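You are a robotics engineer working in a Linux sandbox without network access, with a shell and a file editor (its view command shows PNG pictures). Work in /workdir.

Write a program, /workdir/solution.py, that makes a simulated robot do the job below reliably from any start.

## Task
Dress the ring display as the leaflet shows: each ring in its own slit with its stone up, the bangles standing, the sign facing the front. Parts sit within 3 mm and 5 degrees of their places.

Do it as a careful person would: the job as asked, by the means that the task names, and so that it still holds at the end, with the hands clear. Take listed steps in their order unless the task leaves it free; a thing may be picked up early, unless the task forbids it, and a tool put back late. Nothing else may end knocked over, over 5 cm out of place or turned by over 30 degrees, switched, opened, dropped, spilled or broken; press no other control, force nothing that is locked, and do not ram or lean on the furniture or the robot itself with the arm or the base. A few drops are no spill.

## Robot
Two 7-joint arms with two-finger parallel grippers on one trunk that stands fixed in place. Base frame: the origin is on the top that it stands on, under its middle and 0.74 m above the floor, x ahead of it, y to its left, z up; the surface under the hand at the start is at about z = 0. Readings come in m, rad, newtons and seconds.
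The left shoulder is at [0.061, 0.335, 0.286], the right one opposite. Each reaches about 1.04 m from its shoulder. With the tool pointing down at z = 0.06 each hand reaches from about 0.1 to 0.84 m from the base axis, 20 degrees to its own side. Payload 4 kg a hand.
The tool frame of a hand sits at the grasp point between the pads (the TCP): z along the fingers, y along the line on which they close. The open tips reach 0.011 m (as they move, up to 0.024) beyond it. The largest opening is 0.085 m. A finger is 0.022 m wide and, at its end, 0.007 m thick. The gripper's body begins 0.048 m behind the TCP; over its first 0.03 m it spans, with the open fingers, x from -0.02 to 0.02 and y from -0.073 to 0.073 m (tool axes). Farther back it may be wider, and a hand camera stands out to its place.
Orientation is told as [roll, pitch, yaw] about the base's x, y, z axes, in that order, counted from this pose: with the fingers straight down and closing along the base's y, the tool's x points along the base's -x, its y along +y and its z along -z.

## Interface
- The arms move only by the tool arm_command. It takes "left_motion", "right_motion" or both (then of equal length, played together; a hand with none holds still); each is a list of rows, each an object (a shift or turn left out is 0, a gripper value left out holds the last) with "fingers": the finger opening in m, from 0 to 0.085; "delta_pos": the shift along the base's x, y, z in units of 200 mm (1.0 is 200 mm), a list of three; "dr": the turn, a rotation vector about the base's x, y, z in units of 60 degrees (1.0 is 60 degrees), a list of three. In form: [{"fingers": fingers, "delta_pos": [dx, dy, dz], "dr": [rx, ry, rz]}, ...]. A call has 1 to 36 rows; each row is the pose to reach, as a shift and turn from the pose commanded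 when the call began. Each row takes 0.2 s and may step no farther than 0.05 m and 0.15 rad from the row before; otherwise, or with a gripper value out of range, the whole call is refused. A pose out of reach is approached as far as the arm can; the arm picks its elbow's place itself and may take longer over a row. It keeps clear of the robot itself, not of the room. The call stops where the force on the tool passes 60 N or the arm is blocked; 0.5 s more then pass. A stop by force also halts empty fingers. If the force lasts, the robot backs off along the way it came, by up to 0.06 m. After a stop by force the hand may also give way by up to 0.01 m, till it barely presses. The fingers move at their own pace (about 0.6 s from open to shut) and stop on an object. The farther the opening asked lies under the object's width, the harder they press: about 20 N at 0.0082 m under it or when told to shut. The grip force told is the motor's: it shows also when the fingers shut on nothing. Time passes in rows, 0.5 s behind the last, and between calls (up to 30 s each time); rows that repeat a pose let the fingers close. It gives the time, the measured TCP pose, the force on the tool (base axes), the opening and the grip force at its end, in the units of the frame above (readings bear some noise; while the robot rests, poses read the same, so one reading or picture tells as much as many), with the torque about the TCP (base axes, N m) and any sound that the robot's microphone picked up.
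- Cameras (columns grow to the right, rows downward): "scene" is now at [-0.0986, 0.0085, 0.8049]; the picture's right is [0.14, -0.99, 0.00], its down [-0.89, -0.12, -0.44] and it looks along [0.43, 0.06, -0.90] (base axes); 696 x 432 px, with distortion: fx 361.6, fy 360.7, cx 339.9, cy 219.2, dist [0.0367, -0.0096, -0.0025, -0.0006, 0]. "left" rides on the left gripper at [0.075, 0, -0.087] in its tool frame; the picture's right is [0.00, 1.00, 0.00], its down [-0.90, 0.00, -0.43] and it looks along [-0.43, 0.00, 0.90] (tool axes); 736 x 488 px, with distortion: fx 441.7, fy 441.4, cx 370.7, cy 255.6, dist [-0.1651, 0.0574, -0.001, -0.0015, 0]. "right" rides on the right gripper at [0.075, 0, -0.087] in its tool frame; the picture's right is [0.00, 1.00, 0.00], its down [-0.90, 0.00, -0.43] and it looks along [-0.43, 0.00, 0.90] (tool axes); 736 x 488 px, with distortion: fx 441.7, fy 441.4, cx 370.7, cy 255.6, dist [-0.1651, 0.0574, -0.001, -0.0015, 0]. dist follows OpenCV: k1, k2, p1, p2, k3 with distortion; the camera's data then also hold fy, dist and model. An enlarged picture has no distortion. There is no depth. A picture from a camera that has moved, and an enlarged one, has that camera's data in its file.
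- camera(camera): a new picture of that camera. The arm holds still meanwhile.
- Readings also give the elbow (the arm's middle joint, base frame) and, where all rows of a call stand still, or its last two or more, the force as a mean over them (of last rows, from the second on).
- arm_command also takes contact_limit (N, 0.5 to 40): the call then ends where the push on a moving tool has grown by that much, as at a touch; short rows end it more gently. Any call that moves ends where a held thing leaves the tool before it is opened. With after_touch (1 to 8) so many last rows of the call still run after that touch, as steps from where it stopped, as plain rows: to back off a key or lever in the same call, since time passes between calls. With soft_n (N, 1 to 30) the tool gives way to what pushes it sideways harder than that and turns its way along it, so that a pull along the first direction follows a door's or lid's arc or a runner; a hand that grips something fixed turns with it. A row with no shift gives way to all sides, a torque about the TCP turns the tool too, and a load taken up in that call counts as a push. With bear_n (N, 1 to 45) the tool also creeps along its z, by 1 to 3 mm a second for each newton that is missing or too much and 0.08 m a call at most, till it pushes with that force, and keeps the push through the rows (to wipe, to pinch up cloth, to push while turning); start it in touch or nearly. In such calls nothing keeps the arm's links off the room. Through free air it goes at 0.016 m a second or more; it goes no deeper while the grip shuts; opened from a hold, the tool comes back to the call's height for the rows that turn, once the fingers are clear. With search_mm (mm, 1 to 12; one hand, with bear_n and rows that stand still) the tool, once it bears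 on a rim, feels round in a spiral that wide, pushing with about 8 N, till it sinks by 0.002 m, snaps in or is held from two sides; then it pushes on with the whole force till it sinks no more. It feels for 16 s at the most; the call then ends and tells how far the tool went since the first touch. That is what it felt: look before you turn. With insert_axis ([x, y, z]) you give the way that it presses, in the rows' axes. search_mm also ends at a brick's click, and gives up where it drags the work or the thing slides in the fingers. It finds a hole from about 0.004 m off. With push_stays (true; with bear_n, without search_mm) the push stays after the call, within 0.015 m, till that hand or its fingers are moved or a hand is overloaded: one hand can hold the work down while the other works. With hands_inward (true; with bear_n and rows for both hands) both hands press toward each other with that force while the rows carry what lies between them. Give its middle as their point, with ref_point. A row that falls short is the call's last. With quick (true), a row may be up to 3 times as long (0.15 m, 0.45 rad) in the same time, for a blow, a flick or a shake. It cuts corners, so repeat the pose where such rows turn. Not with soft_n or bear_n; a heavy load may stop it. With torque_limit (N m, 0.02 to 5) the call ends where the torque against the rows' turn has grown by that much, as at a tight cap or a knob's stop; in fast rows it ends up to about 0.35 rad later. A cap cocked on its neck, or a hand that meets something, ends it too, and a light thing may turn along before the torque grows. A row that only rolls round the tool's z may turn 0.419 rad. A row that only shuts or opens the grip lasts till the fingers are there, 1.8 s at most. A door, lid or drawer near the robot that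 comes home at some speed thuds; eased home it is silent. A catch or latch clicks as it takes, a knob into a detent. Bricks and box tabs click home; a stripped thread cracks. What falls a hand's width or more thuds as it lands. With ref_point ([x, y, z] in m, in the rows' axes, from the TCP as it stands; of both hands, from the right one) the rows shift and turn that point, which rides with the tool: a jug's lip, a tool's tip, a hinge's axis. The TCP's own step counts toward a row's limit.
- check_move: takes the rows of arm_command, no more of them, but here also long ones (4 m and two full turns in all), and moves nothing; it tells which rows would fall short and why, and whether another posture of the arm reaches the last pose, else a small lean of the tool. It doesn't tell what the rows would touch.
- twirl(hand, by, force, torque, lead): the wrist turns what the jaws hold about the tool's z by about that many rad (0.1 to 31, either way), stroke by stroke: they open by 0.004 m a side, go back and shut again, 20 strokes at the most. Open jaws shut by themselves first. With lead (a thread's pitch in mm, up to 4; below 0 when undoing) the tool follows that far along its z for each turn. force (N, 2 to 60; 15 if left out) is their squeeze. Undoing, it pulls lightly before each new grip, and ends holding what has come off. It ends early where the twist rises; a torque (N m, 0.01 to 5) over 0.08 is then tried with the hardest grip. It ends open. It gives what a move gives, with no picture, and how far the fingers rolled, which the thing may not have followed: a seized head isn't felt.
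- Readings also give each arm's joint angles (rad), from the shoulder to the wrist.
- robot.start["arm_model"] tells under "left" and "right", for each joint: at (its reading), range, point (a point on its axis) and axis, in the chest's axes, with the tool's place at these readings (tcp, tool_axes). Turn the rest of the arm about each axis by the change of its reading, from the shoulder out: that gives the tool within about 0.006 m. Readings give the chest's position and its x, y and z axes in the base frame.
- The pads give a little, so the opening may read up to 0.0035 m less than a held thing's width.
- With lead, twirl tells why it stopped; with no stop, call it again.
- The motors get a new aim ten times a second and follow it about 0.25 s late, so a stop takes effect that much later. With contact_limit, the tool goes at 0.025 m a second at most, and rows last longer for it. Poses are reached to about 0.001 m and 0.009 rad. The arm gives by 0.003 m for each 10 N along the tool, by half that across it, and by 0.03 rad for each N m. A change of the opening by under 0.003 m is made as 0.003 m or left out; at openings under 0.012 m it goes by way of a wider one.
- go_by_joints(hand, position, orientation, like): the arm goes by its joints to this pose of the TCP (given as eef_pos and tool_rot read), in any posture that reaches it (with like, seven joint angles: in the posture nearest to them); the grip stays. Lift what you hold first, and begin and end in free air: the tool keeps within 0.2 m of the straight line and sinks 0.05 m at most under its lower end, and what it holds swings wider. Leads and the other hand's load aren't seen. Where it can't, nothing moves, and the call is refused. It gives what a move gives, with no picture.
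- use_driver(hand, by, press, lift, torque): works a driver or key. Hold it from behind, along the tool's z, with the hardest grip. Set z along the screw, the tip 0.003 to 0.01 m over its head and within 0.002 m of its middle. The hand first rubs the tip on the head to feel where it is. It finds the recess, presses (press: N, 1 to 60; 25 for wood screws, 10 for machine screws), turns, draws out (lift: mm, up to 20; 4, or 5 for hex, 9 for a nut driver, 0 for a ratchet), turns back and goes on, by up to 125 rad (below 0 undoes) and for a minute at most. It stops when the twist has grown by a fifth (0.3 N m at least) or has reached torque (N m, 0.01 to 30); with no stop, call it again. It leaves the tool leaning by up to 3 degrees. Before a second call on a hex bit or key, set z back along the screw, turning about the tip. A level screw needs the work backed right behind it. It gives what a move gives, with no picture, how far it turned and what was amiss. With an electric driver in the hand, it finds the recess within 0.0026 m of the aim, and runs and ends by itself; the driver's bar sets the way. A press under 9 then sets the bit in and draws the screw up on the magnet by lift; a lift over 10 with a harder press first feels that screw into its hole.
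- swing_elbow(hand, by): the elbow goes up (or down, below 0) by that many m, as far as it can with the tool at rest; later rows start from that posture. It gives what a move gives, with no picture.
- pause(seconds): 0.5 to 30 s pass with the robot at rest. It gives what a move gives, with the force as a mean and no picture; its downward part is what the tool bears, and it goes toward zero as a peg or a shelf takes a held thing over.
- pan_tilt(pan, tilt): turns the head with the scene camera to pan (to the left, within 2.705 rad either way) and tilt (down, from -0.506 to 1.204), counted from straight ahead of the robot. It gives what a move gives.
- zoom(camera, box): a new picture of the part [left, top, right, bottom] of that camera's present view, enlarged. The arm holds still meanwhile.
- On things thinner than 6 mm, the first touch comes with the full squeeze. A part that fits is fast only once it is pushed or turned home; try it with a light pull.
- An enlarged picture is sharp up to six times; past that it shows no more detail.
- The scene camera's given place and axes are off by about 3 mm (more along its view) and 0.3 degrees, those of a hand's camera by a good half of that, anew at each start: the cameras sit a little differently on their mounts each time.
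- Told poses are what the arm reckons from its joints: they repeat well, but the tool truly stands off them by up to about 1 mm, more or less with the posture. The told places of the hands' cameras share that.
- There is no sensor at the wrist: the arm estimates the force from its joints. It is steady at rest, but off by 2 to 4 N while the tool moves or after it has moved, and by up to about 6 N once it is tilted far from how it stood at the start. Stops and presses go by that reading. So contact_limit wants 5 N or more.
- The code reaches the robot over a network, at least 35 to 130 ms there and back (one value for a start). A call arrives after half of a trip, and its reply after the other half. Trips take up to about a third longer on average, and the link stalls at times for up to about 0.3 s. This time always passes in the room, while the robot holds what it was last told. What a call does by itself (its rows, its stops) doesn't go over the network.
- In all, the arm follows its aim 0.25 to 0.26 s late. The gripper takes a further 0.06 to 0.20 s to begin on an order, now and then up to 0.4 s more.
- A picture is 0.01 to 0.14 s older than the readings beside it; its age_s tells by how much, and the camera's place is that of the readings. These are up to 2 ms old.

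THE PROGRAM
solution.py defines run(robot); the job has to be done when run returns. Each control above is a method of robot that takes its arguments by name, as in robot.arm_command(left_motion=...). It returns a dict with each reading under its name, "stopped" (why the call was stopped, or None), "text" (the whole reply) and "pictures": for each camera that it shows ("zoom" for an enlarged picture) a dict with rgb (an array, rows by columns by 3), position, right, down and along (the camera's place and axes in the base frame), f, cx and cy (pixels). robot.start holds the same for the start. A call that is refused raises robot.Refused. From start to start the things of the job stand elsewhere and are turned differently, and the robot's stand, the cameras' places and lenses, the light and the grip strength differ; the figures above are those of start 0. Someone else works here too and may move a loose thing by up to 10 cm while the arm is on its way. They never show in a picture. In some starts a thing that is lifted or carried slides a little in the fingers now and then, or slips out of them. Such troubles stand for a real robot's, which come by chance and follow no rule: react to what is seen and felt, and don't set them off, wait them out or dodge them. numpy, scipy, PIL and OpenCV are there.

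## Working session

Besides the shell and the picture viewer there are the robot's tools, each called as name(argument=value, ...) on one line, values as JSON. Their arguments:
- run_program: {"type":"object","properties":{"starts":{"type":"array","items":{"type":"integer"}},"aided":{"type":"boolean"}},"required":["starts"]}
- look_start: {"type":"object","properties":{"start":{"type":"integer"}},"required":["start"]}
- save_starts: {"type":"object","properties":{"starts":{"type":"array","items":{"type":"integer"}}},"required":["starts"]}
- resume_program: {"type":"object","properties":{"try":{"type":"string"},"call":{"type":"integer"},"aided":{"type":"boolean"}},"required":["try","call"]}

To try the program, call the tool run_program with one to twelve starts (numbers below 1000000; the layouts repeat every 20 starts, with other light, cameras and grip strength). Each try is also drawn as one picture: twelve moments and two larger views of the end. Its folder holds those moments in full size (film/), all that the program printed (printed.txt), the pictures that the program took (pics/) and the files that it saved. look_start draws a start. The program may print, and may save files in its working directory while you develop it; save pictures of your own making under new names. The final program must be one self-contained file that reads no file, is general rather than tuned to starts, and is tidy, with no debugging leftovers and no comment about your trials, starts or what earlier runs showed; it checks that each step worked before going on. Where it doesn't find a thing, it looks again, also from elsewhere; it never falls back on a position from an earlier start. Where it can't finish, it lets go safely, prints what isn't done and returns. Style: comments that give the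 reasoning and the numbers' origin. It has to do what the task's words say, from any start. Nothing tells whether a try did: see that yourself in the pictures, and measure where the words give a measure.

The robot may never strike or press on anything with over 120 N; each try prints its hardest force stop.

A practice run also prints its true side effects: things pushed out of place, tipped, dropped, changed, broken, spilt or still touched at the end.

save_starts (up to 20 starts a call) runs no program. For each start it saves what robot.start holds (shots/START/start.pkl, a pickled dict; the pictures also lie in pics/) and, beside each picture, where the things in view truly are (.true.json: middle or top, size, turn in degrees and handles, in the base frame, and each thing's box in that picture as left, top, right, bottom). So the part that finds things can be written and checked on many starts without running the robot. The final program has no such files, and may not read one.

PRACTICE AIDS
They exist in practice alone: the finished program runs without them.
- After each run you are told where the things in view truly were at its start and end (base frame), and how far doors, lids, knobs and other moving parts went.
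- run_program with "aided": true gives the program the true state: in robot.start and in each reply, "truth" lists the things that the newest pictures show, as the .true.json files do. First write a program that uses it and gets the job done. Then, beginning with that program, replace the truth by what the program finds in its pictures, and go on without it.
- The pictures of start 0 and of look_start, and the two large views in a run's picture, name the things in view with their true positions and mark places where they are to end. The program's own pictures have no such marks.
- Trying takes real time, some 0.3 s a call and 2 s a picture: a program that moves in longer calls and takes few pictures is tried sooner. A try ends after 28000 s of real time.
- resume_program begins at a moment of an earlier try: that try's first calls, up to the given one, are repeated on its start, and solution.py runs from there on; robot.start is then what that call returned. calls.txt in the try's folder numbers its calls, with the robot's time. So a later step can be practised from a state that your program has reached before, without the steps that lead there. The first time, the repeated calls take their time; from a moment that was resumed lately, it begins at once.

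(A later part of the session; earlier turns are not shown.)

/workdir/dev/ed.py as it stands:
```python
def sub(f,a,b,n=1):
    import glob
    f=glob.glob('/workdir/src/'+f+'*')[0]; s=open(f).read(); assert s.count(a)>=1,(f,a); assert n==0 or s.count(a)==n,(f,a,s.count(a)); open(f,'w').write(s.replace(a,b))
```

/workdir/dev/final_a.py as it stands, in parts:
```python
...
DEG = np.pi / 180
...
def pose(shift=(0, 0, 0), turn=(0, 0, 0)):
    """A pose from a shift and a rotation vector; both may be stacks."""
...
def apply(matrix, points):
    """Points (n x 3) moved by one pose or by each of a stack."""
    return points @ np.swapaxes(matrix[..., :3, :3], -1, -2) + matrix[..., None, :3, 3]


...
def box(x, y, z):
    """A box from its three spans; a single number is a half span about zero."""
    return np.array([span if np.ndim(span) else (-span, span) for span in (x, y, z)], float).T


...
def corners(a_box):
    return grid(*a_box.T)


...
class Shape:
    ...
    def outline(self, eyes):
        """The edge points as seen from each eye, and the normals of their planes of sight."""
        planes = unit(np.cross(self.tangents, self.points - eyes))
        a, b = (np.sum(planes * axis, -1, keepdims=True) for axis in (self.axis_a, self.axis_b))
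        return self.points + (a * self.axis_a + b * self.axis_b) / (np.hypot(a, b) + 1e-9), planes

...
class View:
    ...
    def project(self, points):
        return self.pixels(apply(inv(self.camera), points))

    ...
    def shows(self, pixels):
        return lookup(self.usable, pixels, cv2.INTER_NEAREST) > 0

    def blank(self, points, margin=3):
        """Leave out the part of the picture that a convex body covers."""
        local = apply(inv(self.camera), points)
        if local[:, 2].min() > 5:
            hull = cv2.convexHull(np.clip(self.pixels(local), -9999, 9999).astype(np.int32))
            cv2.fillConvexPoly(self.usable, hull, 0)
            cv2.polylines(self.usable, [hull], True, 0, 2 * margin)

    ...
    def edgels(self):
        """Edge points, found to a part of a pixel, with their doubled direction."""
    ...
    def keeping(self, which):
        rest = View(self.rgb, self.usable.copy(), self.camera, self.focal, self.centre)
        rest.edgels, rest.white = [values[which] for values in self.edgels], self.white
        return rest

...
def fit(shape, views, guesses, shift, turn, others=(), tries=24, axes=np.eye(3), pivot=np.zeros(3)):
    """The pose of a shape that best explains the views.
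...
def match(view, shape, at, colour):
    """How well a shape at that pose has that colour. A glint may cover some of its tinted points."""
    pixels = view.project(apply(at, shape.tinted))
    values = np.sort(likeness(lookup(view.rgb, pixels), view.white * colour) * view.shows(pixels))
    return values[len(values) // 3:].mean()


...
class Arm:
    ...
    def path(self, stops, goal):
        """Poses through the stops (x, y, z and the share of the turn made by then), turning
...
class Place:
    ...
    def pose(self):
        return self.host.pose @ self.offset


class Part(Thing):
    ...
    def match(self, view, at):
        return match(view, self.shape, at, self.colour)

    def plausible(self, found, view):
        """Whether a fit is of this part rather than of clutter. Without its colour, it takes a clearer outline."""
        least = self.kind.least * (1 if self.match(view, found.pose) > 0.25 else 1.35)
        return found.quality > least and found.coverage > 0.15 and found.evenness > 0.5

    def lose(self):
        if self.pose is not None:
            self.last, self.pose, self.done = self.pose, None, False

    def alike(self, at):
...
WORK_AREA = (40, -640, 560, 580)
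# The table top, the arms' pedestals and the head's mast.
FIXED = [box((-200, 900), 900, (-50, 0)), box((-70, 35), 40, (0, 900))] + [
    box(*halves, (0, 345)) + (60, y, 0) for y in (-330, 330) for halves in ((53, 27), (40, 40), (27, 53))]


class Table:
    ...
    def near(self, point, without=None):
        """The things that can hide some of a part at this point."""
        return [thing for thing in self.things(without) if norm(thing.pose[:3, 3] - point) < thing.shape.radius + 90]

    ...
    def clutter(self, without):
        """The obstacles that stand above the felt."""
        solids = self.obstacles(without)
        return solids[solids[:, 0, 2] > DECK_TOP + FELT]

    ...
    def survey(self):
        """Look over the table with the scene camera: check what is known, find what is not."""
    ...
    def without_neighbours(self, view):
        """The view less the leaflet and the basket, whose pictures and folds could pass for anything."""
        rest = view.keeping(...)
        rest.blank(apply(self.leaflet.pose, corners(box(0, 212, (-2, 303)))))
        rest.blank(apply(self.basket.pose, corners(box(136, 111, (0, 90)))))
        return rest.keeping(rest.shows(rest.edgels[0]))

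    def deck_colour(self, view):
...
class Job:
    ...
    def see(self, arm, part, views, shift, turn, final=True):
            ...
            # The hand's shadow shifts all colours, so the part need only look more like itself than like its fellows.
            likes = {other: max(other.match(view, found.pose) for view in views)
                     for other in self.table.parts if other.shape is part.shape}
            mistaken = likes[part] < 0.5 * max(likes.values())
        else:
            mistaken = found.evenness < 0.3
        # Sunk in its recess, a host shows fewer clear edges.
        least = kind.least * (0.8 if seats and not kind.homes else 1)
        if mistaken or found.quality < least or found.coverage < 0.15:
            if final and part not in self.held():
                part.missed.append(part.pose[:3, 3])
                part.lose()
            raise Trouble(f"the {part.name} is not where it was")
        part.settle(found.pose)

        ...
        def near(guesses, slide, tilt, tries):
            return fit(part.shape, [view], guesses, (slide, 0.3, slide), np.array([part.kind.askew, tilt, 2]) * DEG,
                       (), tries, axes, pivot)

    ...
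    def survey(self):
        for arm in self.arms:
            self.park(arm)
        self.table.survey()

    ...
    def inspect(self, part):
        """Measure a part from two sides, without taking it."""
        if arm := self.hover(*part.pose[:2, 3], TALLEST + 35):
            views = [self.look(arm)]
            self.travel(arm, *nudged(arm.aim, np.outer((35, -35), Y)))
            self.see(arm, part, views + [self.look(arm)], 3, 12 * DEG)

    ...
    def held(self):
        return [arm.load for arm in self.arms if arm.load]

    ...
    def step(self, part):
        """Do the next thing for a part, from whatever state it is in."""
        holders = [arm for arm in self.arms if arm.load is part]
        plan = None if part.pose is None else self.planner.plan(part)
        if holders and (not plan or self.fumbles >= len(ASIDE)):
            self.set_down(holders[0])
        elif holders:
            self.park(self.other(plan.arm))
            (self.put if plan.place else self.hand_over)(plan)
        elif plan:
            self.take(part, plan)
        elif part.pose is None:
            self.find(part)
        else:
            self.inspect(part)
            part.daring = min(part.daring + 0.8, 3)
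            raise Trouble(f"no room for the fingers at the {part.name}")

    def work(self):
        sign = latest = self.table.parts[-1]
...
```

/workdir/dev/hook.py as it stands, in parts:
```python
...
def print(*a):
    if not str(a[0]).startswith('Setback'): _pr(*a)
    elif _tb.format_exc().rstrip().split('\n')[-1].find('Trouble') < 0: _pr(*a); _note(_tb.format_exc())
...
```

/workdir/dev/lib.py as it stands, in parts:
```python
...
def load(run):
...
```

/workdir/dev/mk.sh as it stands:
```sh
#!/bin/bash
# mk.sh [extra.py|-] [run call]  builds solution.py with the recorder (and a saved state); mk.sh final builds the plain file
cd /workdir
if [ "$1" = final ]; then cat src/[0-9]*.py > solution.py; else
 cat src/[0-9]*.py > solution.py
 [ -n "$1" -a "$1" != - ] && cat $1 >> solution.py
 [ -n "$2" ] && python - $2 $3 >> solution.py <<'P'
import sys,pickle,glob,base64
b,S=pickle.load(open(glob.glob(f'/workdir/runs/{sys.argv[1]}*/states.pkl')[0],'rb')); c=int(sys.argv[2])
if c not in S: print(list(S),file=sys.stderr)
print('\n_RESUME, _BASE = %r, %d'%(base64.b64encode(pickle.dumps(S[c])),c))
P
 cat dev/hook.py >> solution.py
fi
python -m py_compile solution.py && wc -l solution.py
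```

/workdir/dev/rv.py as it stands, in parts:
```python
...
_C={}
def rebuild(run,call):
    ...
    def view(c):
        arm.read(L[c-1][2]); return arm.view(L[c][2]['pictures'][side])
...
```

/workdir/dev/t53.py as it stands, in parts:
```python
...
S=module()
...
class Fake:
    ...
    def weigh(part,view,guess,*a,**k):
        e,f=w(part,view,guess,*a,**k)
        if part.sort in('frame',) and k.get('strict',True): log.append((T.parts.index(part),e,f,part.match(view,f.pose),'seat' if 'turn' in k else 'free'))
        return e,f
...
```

View /workdir/v/a.png

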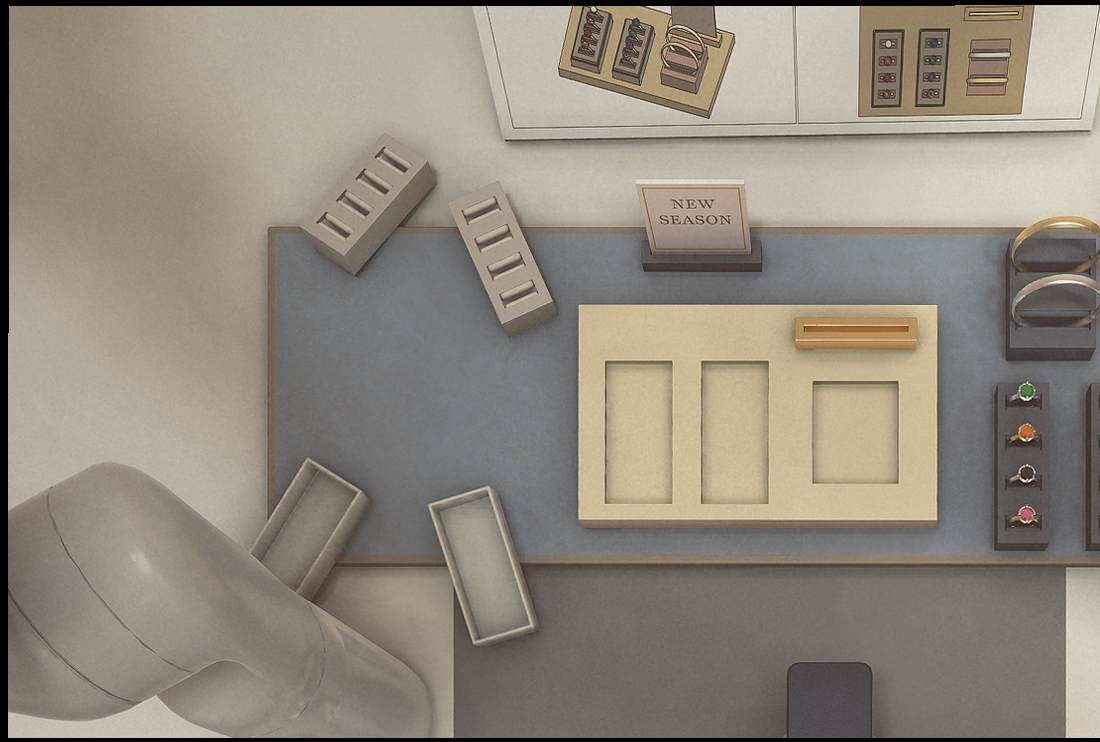

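```bash
cd /workdir/dev; cat > t55.py <<'E'
from t53 import *
def one(d):
    F=Fake(d); T=S.Table(F); keep=[]
    s=T.search
    T.search=lambda v,b=None:(keep.append(v),s(v,b))
    T.survey(); v=keep[0]; R=[]
    hosts=[p for p in T.parts if not p.kind.homes]
    def mw(p,v,at): return p.match(v,at),S.match(v,p.shape,at,np.ones(3))
    for p in hosts:
        if p.pose is not None and abs(p.pose[2,3]-28)>3: R.append(('loose',p.sort,*mw(p,v,p.pose),0))
    for p in hosts: p.pose=None
    for p in hosts:
        if p.sort!='pad':
            e,f=T.weigh(p,v,p.place.pose,turn=5*S.DEG,strict=False); R.append(('empty',p.sort,*mw(p,v,f.pose),f.quality))
    if '108' not in d:
        F.fs=Fake(d).fs[-9:]
        for p in T.parts: p.pose=p.place.pose; p.done=True
        T.search=lambda v,b=None:keep.append(v)
        T.survey(); v=keep[-1]
        for p in hosts:
            if p.pose is not None: R.append(('seated',p.sort,*mw(p,v,p.pose),0))
    return R
if __name__=='__main__':
    from multiprocessing import Pool
    R=sum(Pool(2).map(one,sorted(glob.glob('/workdir/runs/029*')+glob.glob('/workdir/runs/034*'))),[])
    for key in sorted({r[:2] for r in R}):
        a=np.array([r[2:] for r in R if r[:2]==key]); df=np.sort(a[:,0]-a[:,1])
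        print(key,len(a),'own %.2f..%.2f'%(a[:,0].min(),a[:,0].max()),'own-deck',df[:3].round(2),df[-3:].round(2),'q max %.2f'%a[:,2].max())
E
time python t55.py; cat t47.py; cat rv.py | head -50
```

```text
('empty', 'block') 24 own 0.84..0.86 own-deck [-0.16 -0.16 -0.15] [-0.14 -0.14 -0.14] q max 0.31
('empty', 'frame') 48 own 0.56..0.63 own-deck [-0.44 -0.43 -0.42] [-0.39 -0.38 -0.37] q max 0.56
('loose', 'block') 24 own 0.95..1.00 own-deck [0.13 0.13 0.14] [0.18 0.18 0.19] q max 0.00
('loose', 'frame') 47 own 0.88..1.00 own-deck [0.29 0.3  0.31] [0.48 0.48 0.49] q max 0.00
('loose', 'pad') 48 own 0.70..1.00 own-deck [0.16 0.17 0.19] [0.37 0.38 0.4 ] q max 0.00
('seated', 'block') 23 own 0.74..0.87 own-deck [0.15 0.15 0.16] [0.2  0.21 0.21] q max 0.00
('seated', 'frame') 46 own 0.18..0.91 own-deck [-0.16 -0.08 -0.  ] [0.28 0.29 0.3 ] q max 0.00
('seated', 'pad') 46 own 0.95..0.98 own-deck [0.14 0.17 0.19] [0.29 0.3  0.3 ] q max 0.00
# quality of hand-camera fits by kind
import glob,re,sys,numpy as np
S={};Lo={}
for pre in sys.argv[1:]:
  for d in sorted(glob.glob('/workdir/runs/%s*'%pre)):
    for l in open(d+'/events.txt'):
        m=re.search(r' see (\w+)( ring| bangle)? \(',l)
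        if m:
            k=(m[2] or m[1]).strip(); k='pearl' if m[1]=='pearl' else k
            q=re.findall(r'(\*?)q([\d.]+) c([\d.]+)',l); b=[x for x in q if x[0]] or q[-1:]
            S.setdefault((k,'placed' if ' off ' in l else 'source'),[]).append(float(b[0][1]))
        m=re.search(r' lose (\w+)( ring| bangle)? (.*)',l)
        if m: Lo.setdefault((m[2] or m[1]).strip(),[]).append(d[-11:-8]+d[-2:]+':'+'/'.join(re.findall(r'q([\d.]+)',m[3])))
for k,v in sorted(S.items()): print(k,len(v),np.sort(v)[:6],np.median(v))
for k,v in Lo.items(): print(k,v)
from lib import *
# rebuild arm and views at a call from the log and the states
_C={}
def rebuild(run,call):
    if run not in _C: _C[run]=(load(run),pickle.load(open(f'/workdir/runs/{run}/states.pkl','rb'))[1])
    L,S=_C[run]; st=S[max(c for c in S if c<call)]; side=L[call][1]['camera']; k=side=='right'
    rb=types.SimpleNamespace(start=L[0][2]); J=Job(rb); T=J.table
    for t,d in zip([T.stand,T.leaflet,T.basket]+T.parts,st['things']): vars(t).update(d)
    for a,d in zip(J.arms,st['arms']):
        vars(a).update(d); a.load=None if d['load'] is None else T.parts[d['load']]; a.read(L[call-1][2])
    arm=J.arms[k]
    def view(c):
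        arm.read(L[c-1][2]); return arm.view(L[c][2]['pictures'][side])
    return J,arm,view,L
real	3m40.153s
user	6m38.113s
sys	0m1.543s
```

```bash
cd /workdir/dev; grep -E " see (frame|block|pad)" ../runs/028_start70/events.txt | cut -c1-170 | head -6; cat > t56.py <<'E'
from rv import *
import rv,glob,re,os
def one(d):
    run=os.path.basename(d); R=[]
    for l in open(d+'/events.txt'):
        m=re.match(r' *(\d+) +[\d.]+ see (frame|block|pad) ',l)
        if m and ' off ' in l:
            c=int(m[1]); J,arm,view,L=rebuild(run,c); T=J.table
            p=next(p for p in T.parts if p.sort==m[2] and not p.done) if any(p.sort==m[2] and not p.done for p in T.parts) else None
            if p is None: continue
            v=view(c); at=p.place.pose
            R.append(('seated',p.sort,p.match(v,at),match(v,p.shape,at,np.ones(3)),0))
            if p.sort=='frame':   # an empty frame taken for a pad; the empty recesses in the same picture
                pad=next(q for q in T.parts if q.place.host is p); p.pose=at
                k=pad.kind; f=fit(pad.shape,[v],pad.place.pose,k.play[:3],np.array(k.play[3:])*DEG,T.near(at[:3,3],pad),12)
                R.append(('empty','pad',0,0,f.quality))
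                for q in T.parts:
                    if q.sort in('frame','block') and q is not p and not q.done and v.shows(v.project(apply(q.place.pose,q.shape.tinted))).mean()>0.7:
                        k=q.kind; f=fit(q.shape,[v],q.place.pose,k.play[:3],np.array(k.play[3:])*DEG,T.near(at[:3,3],q),12)
                        R.append(('empty',q.sort,q.match(v,q.place.pose),match(v,q.shape,q.place.pose,np.ones(3)),f.quality))
    rv._C.clear()
    return R
R=sum(map(one,sorted(glob.glob('/workdir/runs/028*')+glob.glob('/workdir/runs/026*'))),[])
for key in sorted({r[:2] for r in R}):
    a=np.array([r[2:] for r in R if r[:2]==key]); df=np.sort(a[:,0]-a[:,1])
    print(key,len(a),'own %.2f..%.2f deck %.2f..%.2f'%(a[:,0].min(),a[:,0].max(),a[:,1].min(),a[:,1].max()),'own-deck',df[:4].round(2),df[-3:].round(2),'q max',np.sort(a[:,2])[-3:].round(2))
E
time python t56.py; python t47.py 028 026 | grep -E "frame|pad|block"| cut -c1-200
```

```text
  45   73.7   see frame (161.4 180.5 18.4|0.4 8.5 172.7) *q0.62 c0.69 s0.21 m0.66  T [163 175  18] tilt 10
  50   77.9   see frame (161.8 180.9 17.9|-1.2 8.9 172.6) *q0.58 c1.52 s0.43 m0.69  T [163 175  18] tilt 10
  68  103.4   see frame (253.6 88.8 28.6|0.0 0.0 -0.1) q0.48 c0.71 s0.12 / q0.46 c0.81 s0.13 m0.84 DONE off (0.3 0.4 0.0|0.0 0.0 0.0) T [255  83  30] tilt 0
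  77  119.1   see frame (355.7 374.0 15.8|-3.8 4.9 43.8) *q0.74 c0.73 s0.33 m0.94  T [357 369  16] tilt 8
  81  121.8   see frame (355.7 373.7 15.3|-4.2 5.4 43.8) *q0.59 c1.54 s0.45 m0.98  T [357 369  16] tilt 8
  98  144.3   see frame (253.1 21.3 28.6|0.0 0.0 -0.1) q0.47 c0.73 s0.12 / q0.42 c0.81 s0.10 m0.85 DONE off (-0.1 -0.2 0.0|0.0 0.0 0.0) T [254  16  30] tilt 0
('block', 'placed') 24 [0.53 0.57 0.59 0.59 0.62 0.63] 0.665
('block', 'source') 52 [0.59 0.61 0.62 0.62 0.62 0.64] 0.72
('frame', 'placed') 48 [0.41 0.42 0.42 0.42 0.43 0.43] 0.48
('frame', 'source') 98 [0.45 0.45 0.47 0.47 0.5  0.53] 0.62
('pad', 'placed') 48 [0.65 0.65 0.68 0.68 0.68 0.69] 0.76
('pad', 'source') 98 [0.58 0.6  0.64 0.64 0.64 0.65] 0.74
block ['02868:0.76/0.72', '02868:0.66/0.36', '02652:0.65/0.35']
frame ['02871:0.66/0.32', '02667:0.32/0.32']
pad ['02881:0.79/0.41', '02883:0.42/0.41']
real	0m0.501s
user	0m0.648s
sys	0m0.036s
```

```bash
cd /workdir/dev; sed -i 's/\[\\d.\]+ see (frame/[\\d.]+ +see (frame/' t56.py; time python t56.py 2>&1 | tail -12
```

```text
('empty', 'block') 24 own 0.46..0.85 deck 0.51..1.00 own-deck [-0.18 -0.18 -0.17 -0.17] [-0.07 -0.05 -0.05] q max [0.11 0.12 0.14]
('empty', 'frame') 24 own 0.38..0.73 deck 0.80..0.98 own-deck [-0.49 -0.46 -0.45 -0.44] [-0.27 -0.27 -0.23] q max [0.21 0.21 0.22]
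('empty', 'pad') 48 own 0.00..0.00 deck 0.00..0.00 own-deck [0. 0. 0. 0.] [0. 0. 0.] q max [0.25 0.25 0.28]
('seated', 'block') 24 own 0.16..0.99 deck 0.11..0.84 own-deck [0.05 0.07 0.08 0.09] [0.19 0.19 0.19] q max [0. 0. 0.]
('seated', 'frame') 48 own 0.39..0.99 deck 0.17..0.69 own-deck [0.19 0.2  0.22 0.23] [0.43 0.44 0.45] q max [0. 0. 0.]
('seated', 'pad') 48 own 0.57..0.96 deck 0.28..0.81 own-deck [-0.02  0.06  0.09  0.09] [0.4  0.4  0.42] q max [0. 0. 0.]
real	0m29.919s
user	0m28.538s
sys	0m1.740s
```

```bash
cd /workdir; python - <<'E'
import sys; sys.path.insert(0,'dev')
from ed import sub
sub('60','''    def plausible(self, found, view):
        """Whether a fit is of this part rather than of clutter. Without its colour, it takes a clearer outline."""
        least = self.kind.least * (1 if self.match(view, found.pose) > 0.25 else 1.35)
        return found.quality > least and found.coverage > 0.15 and found.evenness > 0.5

    def lose(self):
        if self.pose is not None:
            self.last, self.pose, self.done = self.pose, None, False
''','''    def bare(self, view, at):
        """Whether the deck's colour shows in place of a host's: an empty recess has much the same outline."""
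        return not self.kind.homes and match(view, self.shape, at, np.ones(3)) > max(self.match(view, at) + 0.1, 0.7)

    def plausible(self, found, view):
        """Whether a fit is of this part rather than of clutter. Without its colour, it takes a clearer outline."""
        least = self.kind.least * (1 if self.match(view, found.pose) > 0.25 else 1.35)
        return (found.quality > least and found.coverage > 0.15 and found.evenness > 0.5
                and not self.bare(view, found.pose))

    def lose(self):
        if self.pose is not None:
            self.last, self.pose, self.done = self.pose, None, False

    def miss(self):
        self.missed.append(self.pose[:3, 3])
        self.lose()
''')
sub('70','''# The table top, the arms' pedestals and the head's mast.
FIXED = [box((-200, 900), 900, (-50, 0)), box((-70, 35), 40, (0, 900))] + [
    box(*halves, (0, 345)) + (60, y, 0) for y in (-330, 330) for halves in ((53, 27), (40, 40), (27, 53))]
''','''# The arms' round pedestals, with their shoulders; then the table top and the head's mast.
PEDESTALS = [[box(*halves, (0, 345)) + (60, y, 0) for halves in ((53, 27), (40, 40), (27, 53))] for y in (-330, 330)]
FIXED = [*PEDESTALS[0], *PEDESTALS[1], box((-200, 900), 900, (-50, 0)), box((-70, 35), 40, (0, 900))]
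''')
sub('70','''        """The view less the leaflet and the basket, whose pictures and folds could pass for anything."""
''','''        """The view less the leaflet and the basket, whose pictures and folds could pass for anything,
        and less the shoulders, which may hide one end of a part."""
''')
sub('70','''        return rest.keeping(rest.shows(rest.edgels[0]))
''','''        for pedestal in PEDESTALS:
            rest.blank(np.vstack([corners(solid) for solid in pedestal]))
        return rest.keeping(rest.shows(rest.edgels[0]))
''')
sub('90','''        if mistaken or found.quality < least or found.coverage < 0.15:
            if final and part not in self.held():
                part.missed.append(part.pose[:3, 3])
                part.lose()
''','''        if mistaken or part.bare(views[0], found.pose) or found.quality < least or found.coverage < 0.15:
            if final and part not in self.held():
                part.miss()
''')
sub('90','''            self.inspect(part)
            part.daring = min(part.daring + 0.8, 3)
''','''            self.inspect(part)
            if part.daring == 3 and not part.done:
                part.miss()     # What no grip can reach may be a trick of the pictures.
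            part.daring = min(part.daring + 0.8, 3)
''')
E
ls shots | head -30 | tr '\n' ' '; ls shots/8 shots/8/pics 2>/dev/null; grep -n "lose\|miss" dev/hook.py | head
```

```text
0 1 10 11 12 13 14 15 16 17 18 19 2 3 4 5 6 7 8 9 shots/8:
pics
start.pkl

shots/8/pics:
000_left.json
000_left.png
000_left.true.json
000_right.json
000_right.png
000_right.true.json
000_scene.json
000_scene.png
000_scene.true.json
74:_wrap(Part, 'lose', before=lambda s: '  lose %s %s' % (s.name, ' / '.join('q%.2f c%.2f v%.2f' % (f.quality, f.coverage, f.evenness) for f in _FITS[-2:])))
80:    _STATES[_REC.n - 1 + _BASE] = copy.deepcopy(dict(table={k: v for k, v in vars(T).items() if k in ()}, things=[{k: v for k, v in vars(t).items() if k in 'pose done last missed tries daring'.split()} for t in [T.stand, T.leaflet, T.basket] + T.parts],
111:        _REC.f.close(); _pk.dump((_BASE, _STATES), open('states.pkl', 'wb'))
```

```bash
cd /workdir/dev; cat > t57.py <<'E'
# first survey of each try, against the layout's true places
from t53 import *
import re
TR={}
for k in range(20):
    seen={}
    for f in glob.glob('/workdir/shots/%d/pics/*.true.json'%k):
        j=json.load(open(f)); j=j['things'] if isinstance(j,dict) else j
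        for x in j:
            if 'centre' in x: seen[x['name'],tuple(x['centre'])]=1
    TR[k]=list(seen)
def one(d):
    T=S.Table(Fake(d)); T.survey(); k=int(d.split('start')[1])%20; bad=[]
    for p in T.parts:
        if p.pose is None: bad.append(p.name+' missing'); continue
        c=[np.array(c)*1000 for n,c in TR[k] if all(w in n.split() for w in p.name.split())]
        if c and len(c)>=(2 if p.sort in('frame','pad') else 1):
            e=min(S.norm((x-p.pose[:3,3])[:2]) for x in c)
            if e>9: bad.append('%s %d off at %s'%(p.name,e,p.pose[:2,3].round()))
    return os.path.basename(d),bad
if __name__=='__main__':
    from multiprocessing import Pool
    ds=sorted(sum([glob.glob('/workdir/runs/%s*'%a) for a in sys.argv[1:]],[]))
    R=Pool(2).map(one,ds)
    print(len(R),'surveys;',[r for r in R if r[1]])
E
time python t57.py 034 029 028 026; python t53.py 034_start108
```

```text
48 surveys; [('026_start57', ['pad 9 off at [394. 205.]', 'orange ring 9 off at [ 252. -177.]', 'red ring 9 off at [ 280. -242.]', 'pink ring 9 off at [ 197. -177.]', 'black ring 9 off at [ 224. -177.]', 'purple ring 9 off at [ 252. -242.]', 'green ring 9 off at [ 280. -177.]', 'blue ring 9 off at [ 196. -242.]', 'block 9 off at [ 377. -321.]', 'gold bangle 9 off at [ 374. -196.]', 'silver bangle 9 off at [ 336. -197.]', 'sign 9 off at [390.  48.]']), ('026_start65', ['blue ring 9 off at [ 199. -323.]']), ('028_start68', ['frame 11 off at [156. 233.]', 'frame 10 off at [176. 361.]', 'pad 10 off at [372. 221.]', 'pad 9 off at [413. 316.]', 'orange ring 9 off at [ 242. -143.]', 'red ring 9 off at [ 270. -208.]', 'pink ring 9 off at [ 186. -143.]', 'pearl ring 9 off at [ 214. -208.]', 'black ring 9 off at [ 214. -143.]', 'purple ring 9 off at [ 242. -208.]', 'green ring 9 off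 at [ 270. -143.]', 'blue ring 9 off at [ 186. -208.]', 'block 9 off at [ 411. -272.]', 'gold bangle 9 off at [ 364. -162.]', 'silver bangle 9 off at [ 326. -163.]', 'sign 9 off at [380.  82.]']), ('028_start84', ['blue ring 9 off at [ 198. -344.]']), ('029_start115', ['orange ring 9 off at [ 252. -177.]', 'red ring 9 off at [ 279. -242.]', 'black ring 9 off at [ 223. -177.]', 'green ring 9 off at [ 280. -177.]', 'block 9 off at [ 386. -296.]', 'gold bangle 9 off at [ 374. -197.]', 'silver bangle 9 off at [ 336. -197.]', 'sign 9 off at [390.  48.]']), ('029_start118', ['frame 9 off at [220. 191.]', 'frame 10 off at [198. 302.]', 'pad 10 off at [313. 320.]', 'pad 9 off at [413. -77.]', 'red ring 9 off at [ 266. -248.]', 'black ring 9 off at [ 210. -183.]', 'gold bangle 9 off at [ 360. -203.]']), ('034_start110', ['blue ring 9 off at [ 198. -245.]', 'block 9 off at [ 371. -288.]', 'gold bangle 9 off at [ 376. -199.]', 'silver bangle 9 off at [ 338. -199.]'])]
034_start108
   0 -> [163. 241.  17.] | free(163,241,16) e0.60 q0.74 m1.00 free(161,239,23) e0.57 q0.73 m1.00 free(184,368,18) e0.38 q0.72 m0.70
   1 -> [185. 369.  17.] | free(184,368,18) e0.38 q0.72 m0.70 free(184,368,17) e0.38 q0.75 m0.69  
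real	7m19.249s
user	13m8.683s
sys	0m2.658s
```

```bash
cd /workdir; dev/mk.sh final; awk 'length>120' solution.py | wc -l; cd dev; cat > t58.py <<'E'
from rv import *
import rv,glob,re,os
R=[]
for d in sorted(glob.glob('/workdir/runs/028*')+glob.glob('/workdir/runs/026*')):
    run=os.path.basename(d)
    for l in open(d+'/events.txt'):
        m=re.match(r' *(\d+) +[\d.]+ +see (frame|block|pad) \((.*?)\|(.*?)\)',l)
        if m:
            c=int(m[1]); J,arm,view,L=rebuild(run,c); p=next(p for p in J.table.parts if p.sort==m[2])
            at=pose(np.array(m[3].split(),float),np.array(m[4].split(),float)*DEG); v=view(c)
            R.append((match(v,p.shape,at,np.ones(3))-max(p.match(v,at)+0.1,0.7),run,c,p.sort,p.bare(v,at)))
    rv._C.clear()
R.sort(reverse=True); print(len(R),[(round(float(r[0]),2),)+r[1:] for r in R[:4]])
E
python t58.py; python - <<'E'
import glob,os
from PIL import Image
fs=sorted(glob.glob('/workdir/runs/034_start137/pics/*.png'),key=lambda f:int(os.path.basename(f).split('_')[0]))
fs=[f for f in fs if ('left' in f or 'right' in f) and not os.path.basename(f).startswith('000')][12:30]
M=Image.new('RGB',(245*6,250*3))
for i,f in enumerate(fs): M.paste(Image.open(f).crop((160,40,580,468)).resize((245,250)),(i%6*245,i//6*250))
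M.save('/workdir/v/a.png'); print([os.path.basename(f)[:5] for f in fs])
E
```

```text
2000 solution.py
0
368 [(-0.08, '026_start51', 148, 'pad', np.False_), (-0.12, '026_start50', 135, 'pad', np.False_), (-0.12, '028_start72', 126, 'pad', np.False_), (-0.16, '028_start84', 126, 'pad', np.False_)]
['124_r', '128_r', '137_r', '140_r', '148_r', '154_r', '159_r', '169_r', '172_r', '180_r', '183_r', '191_r', '194_r', '201_r', '205_r', '212_r', '215_r', '222_r']
```

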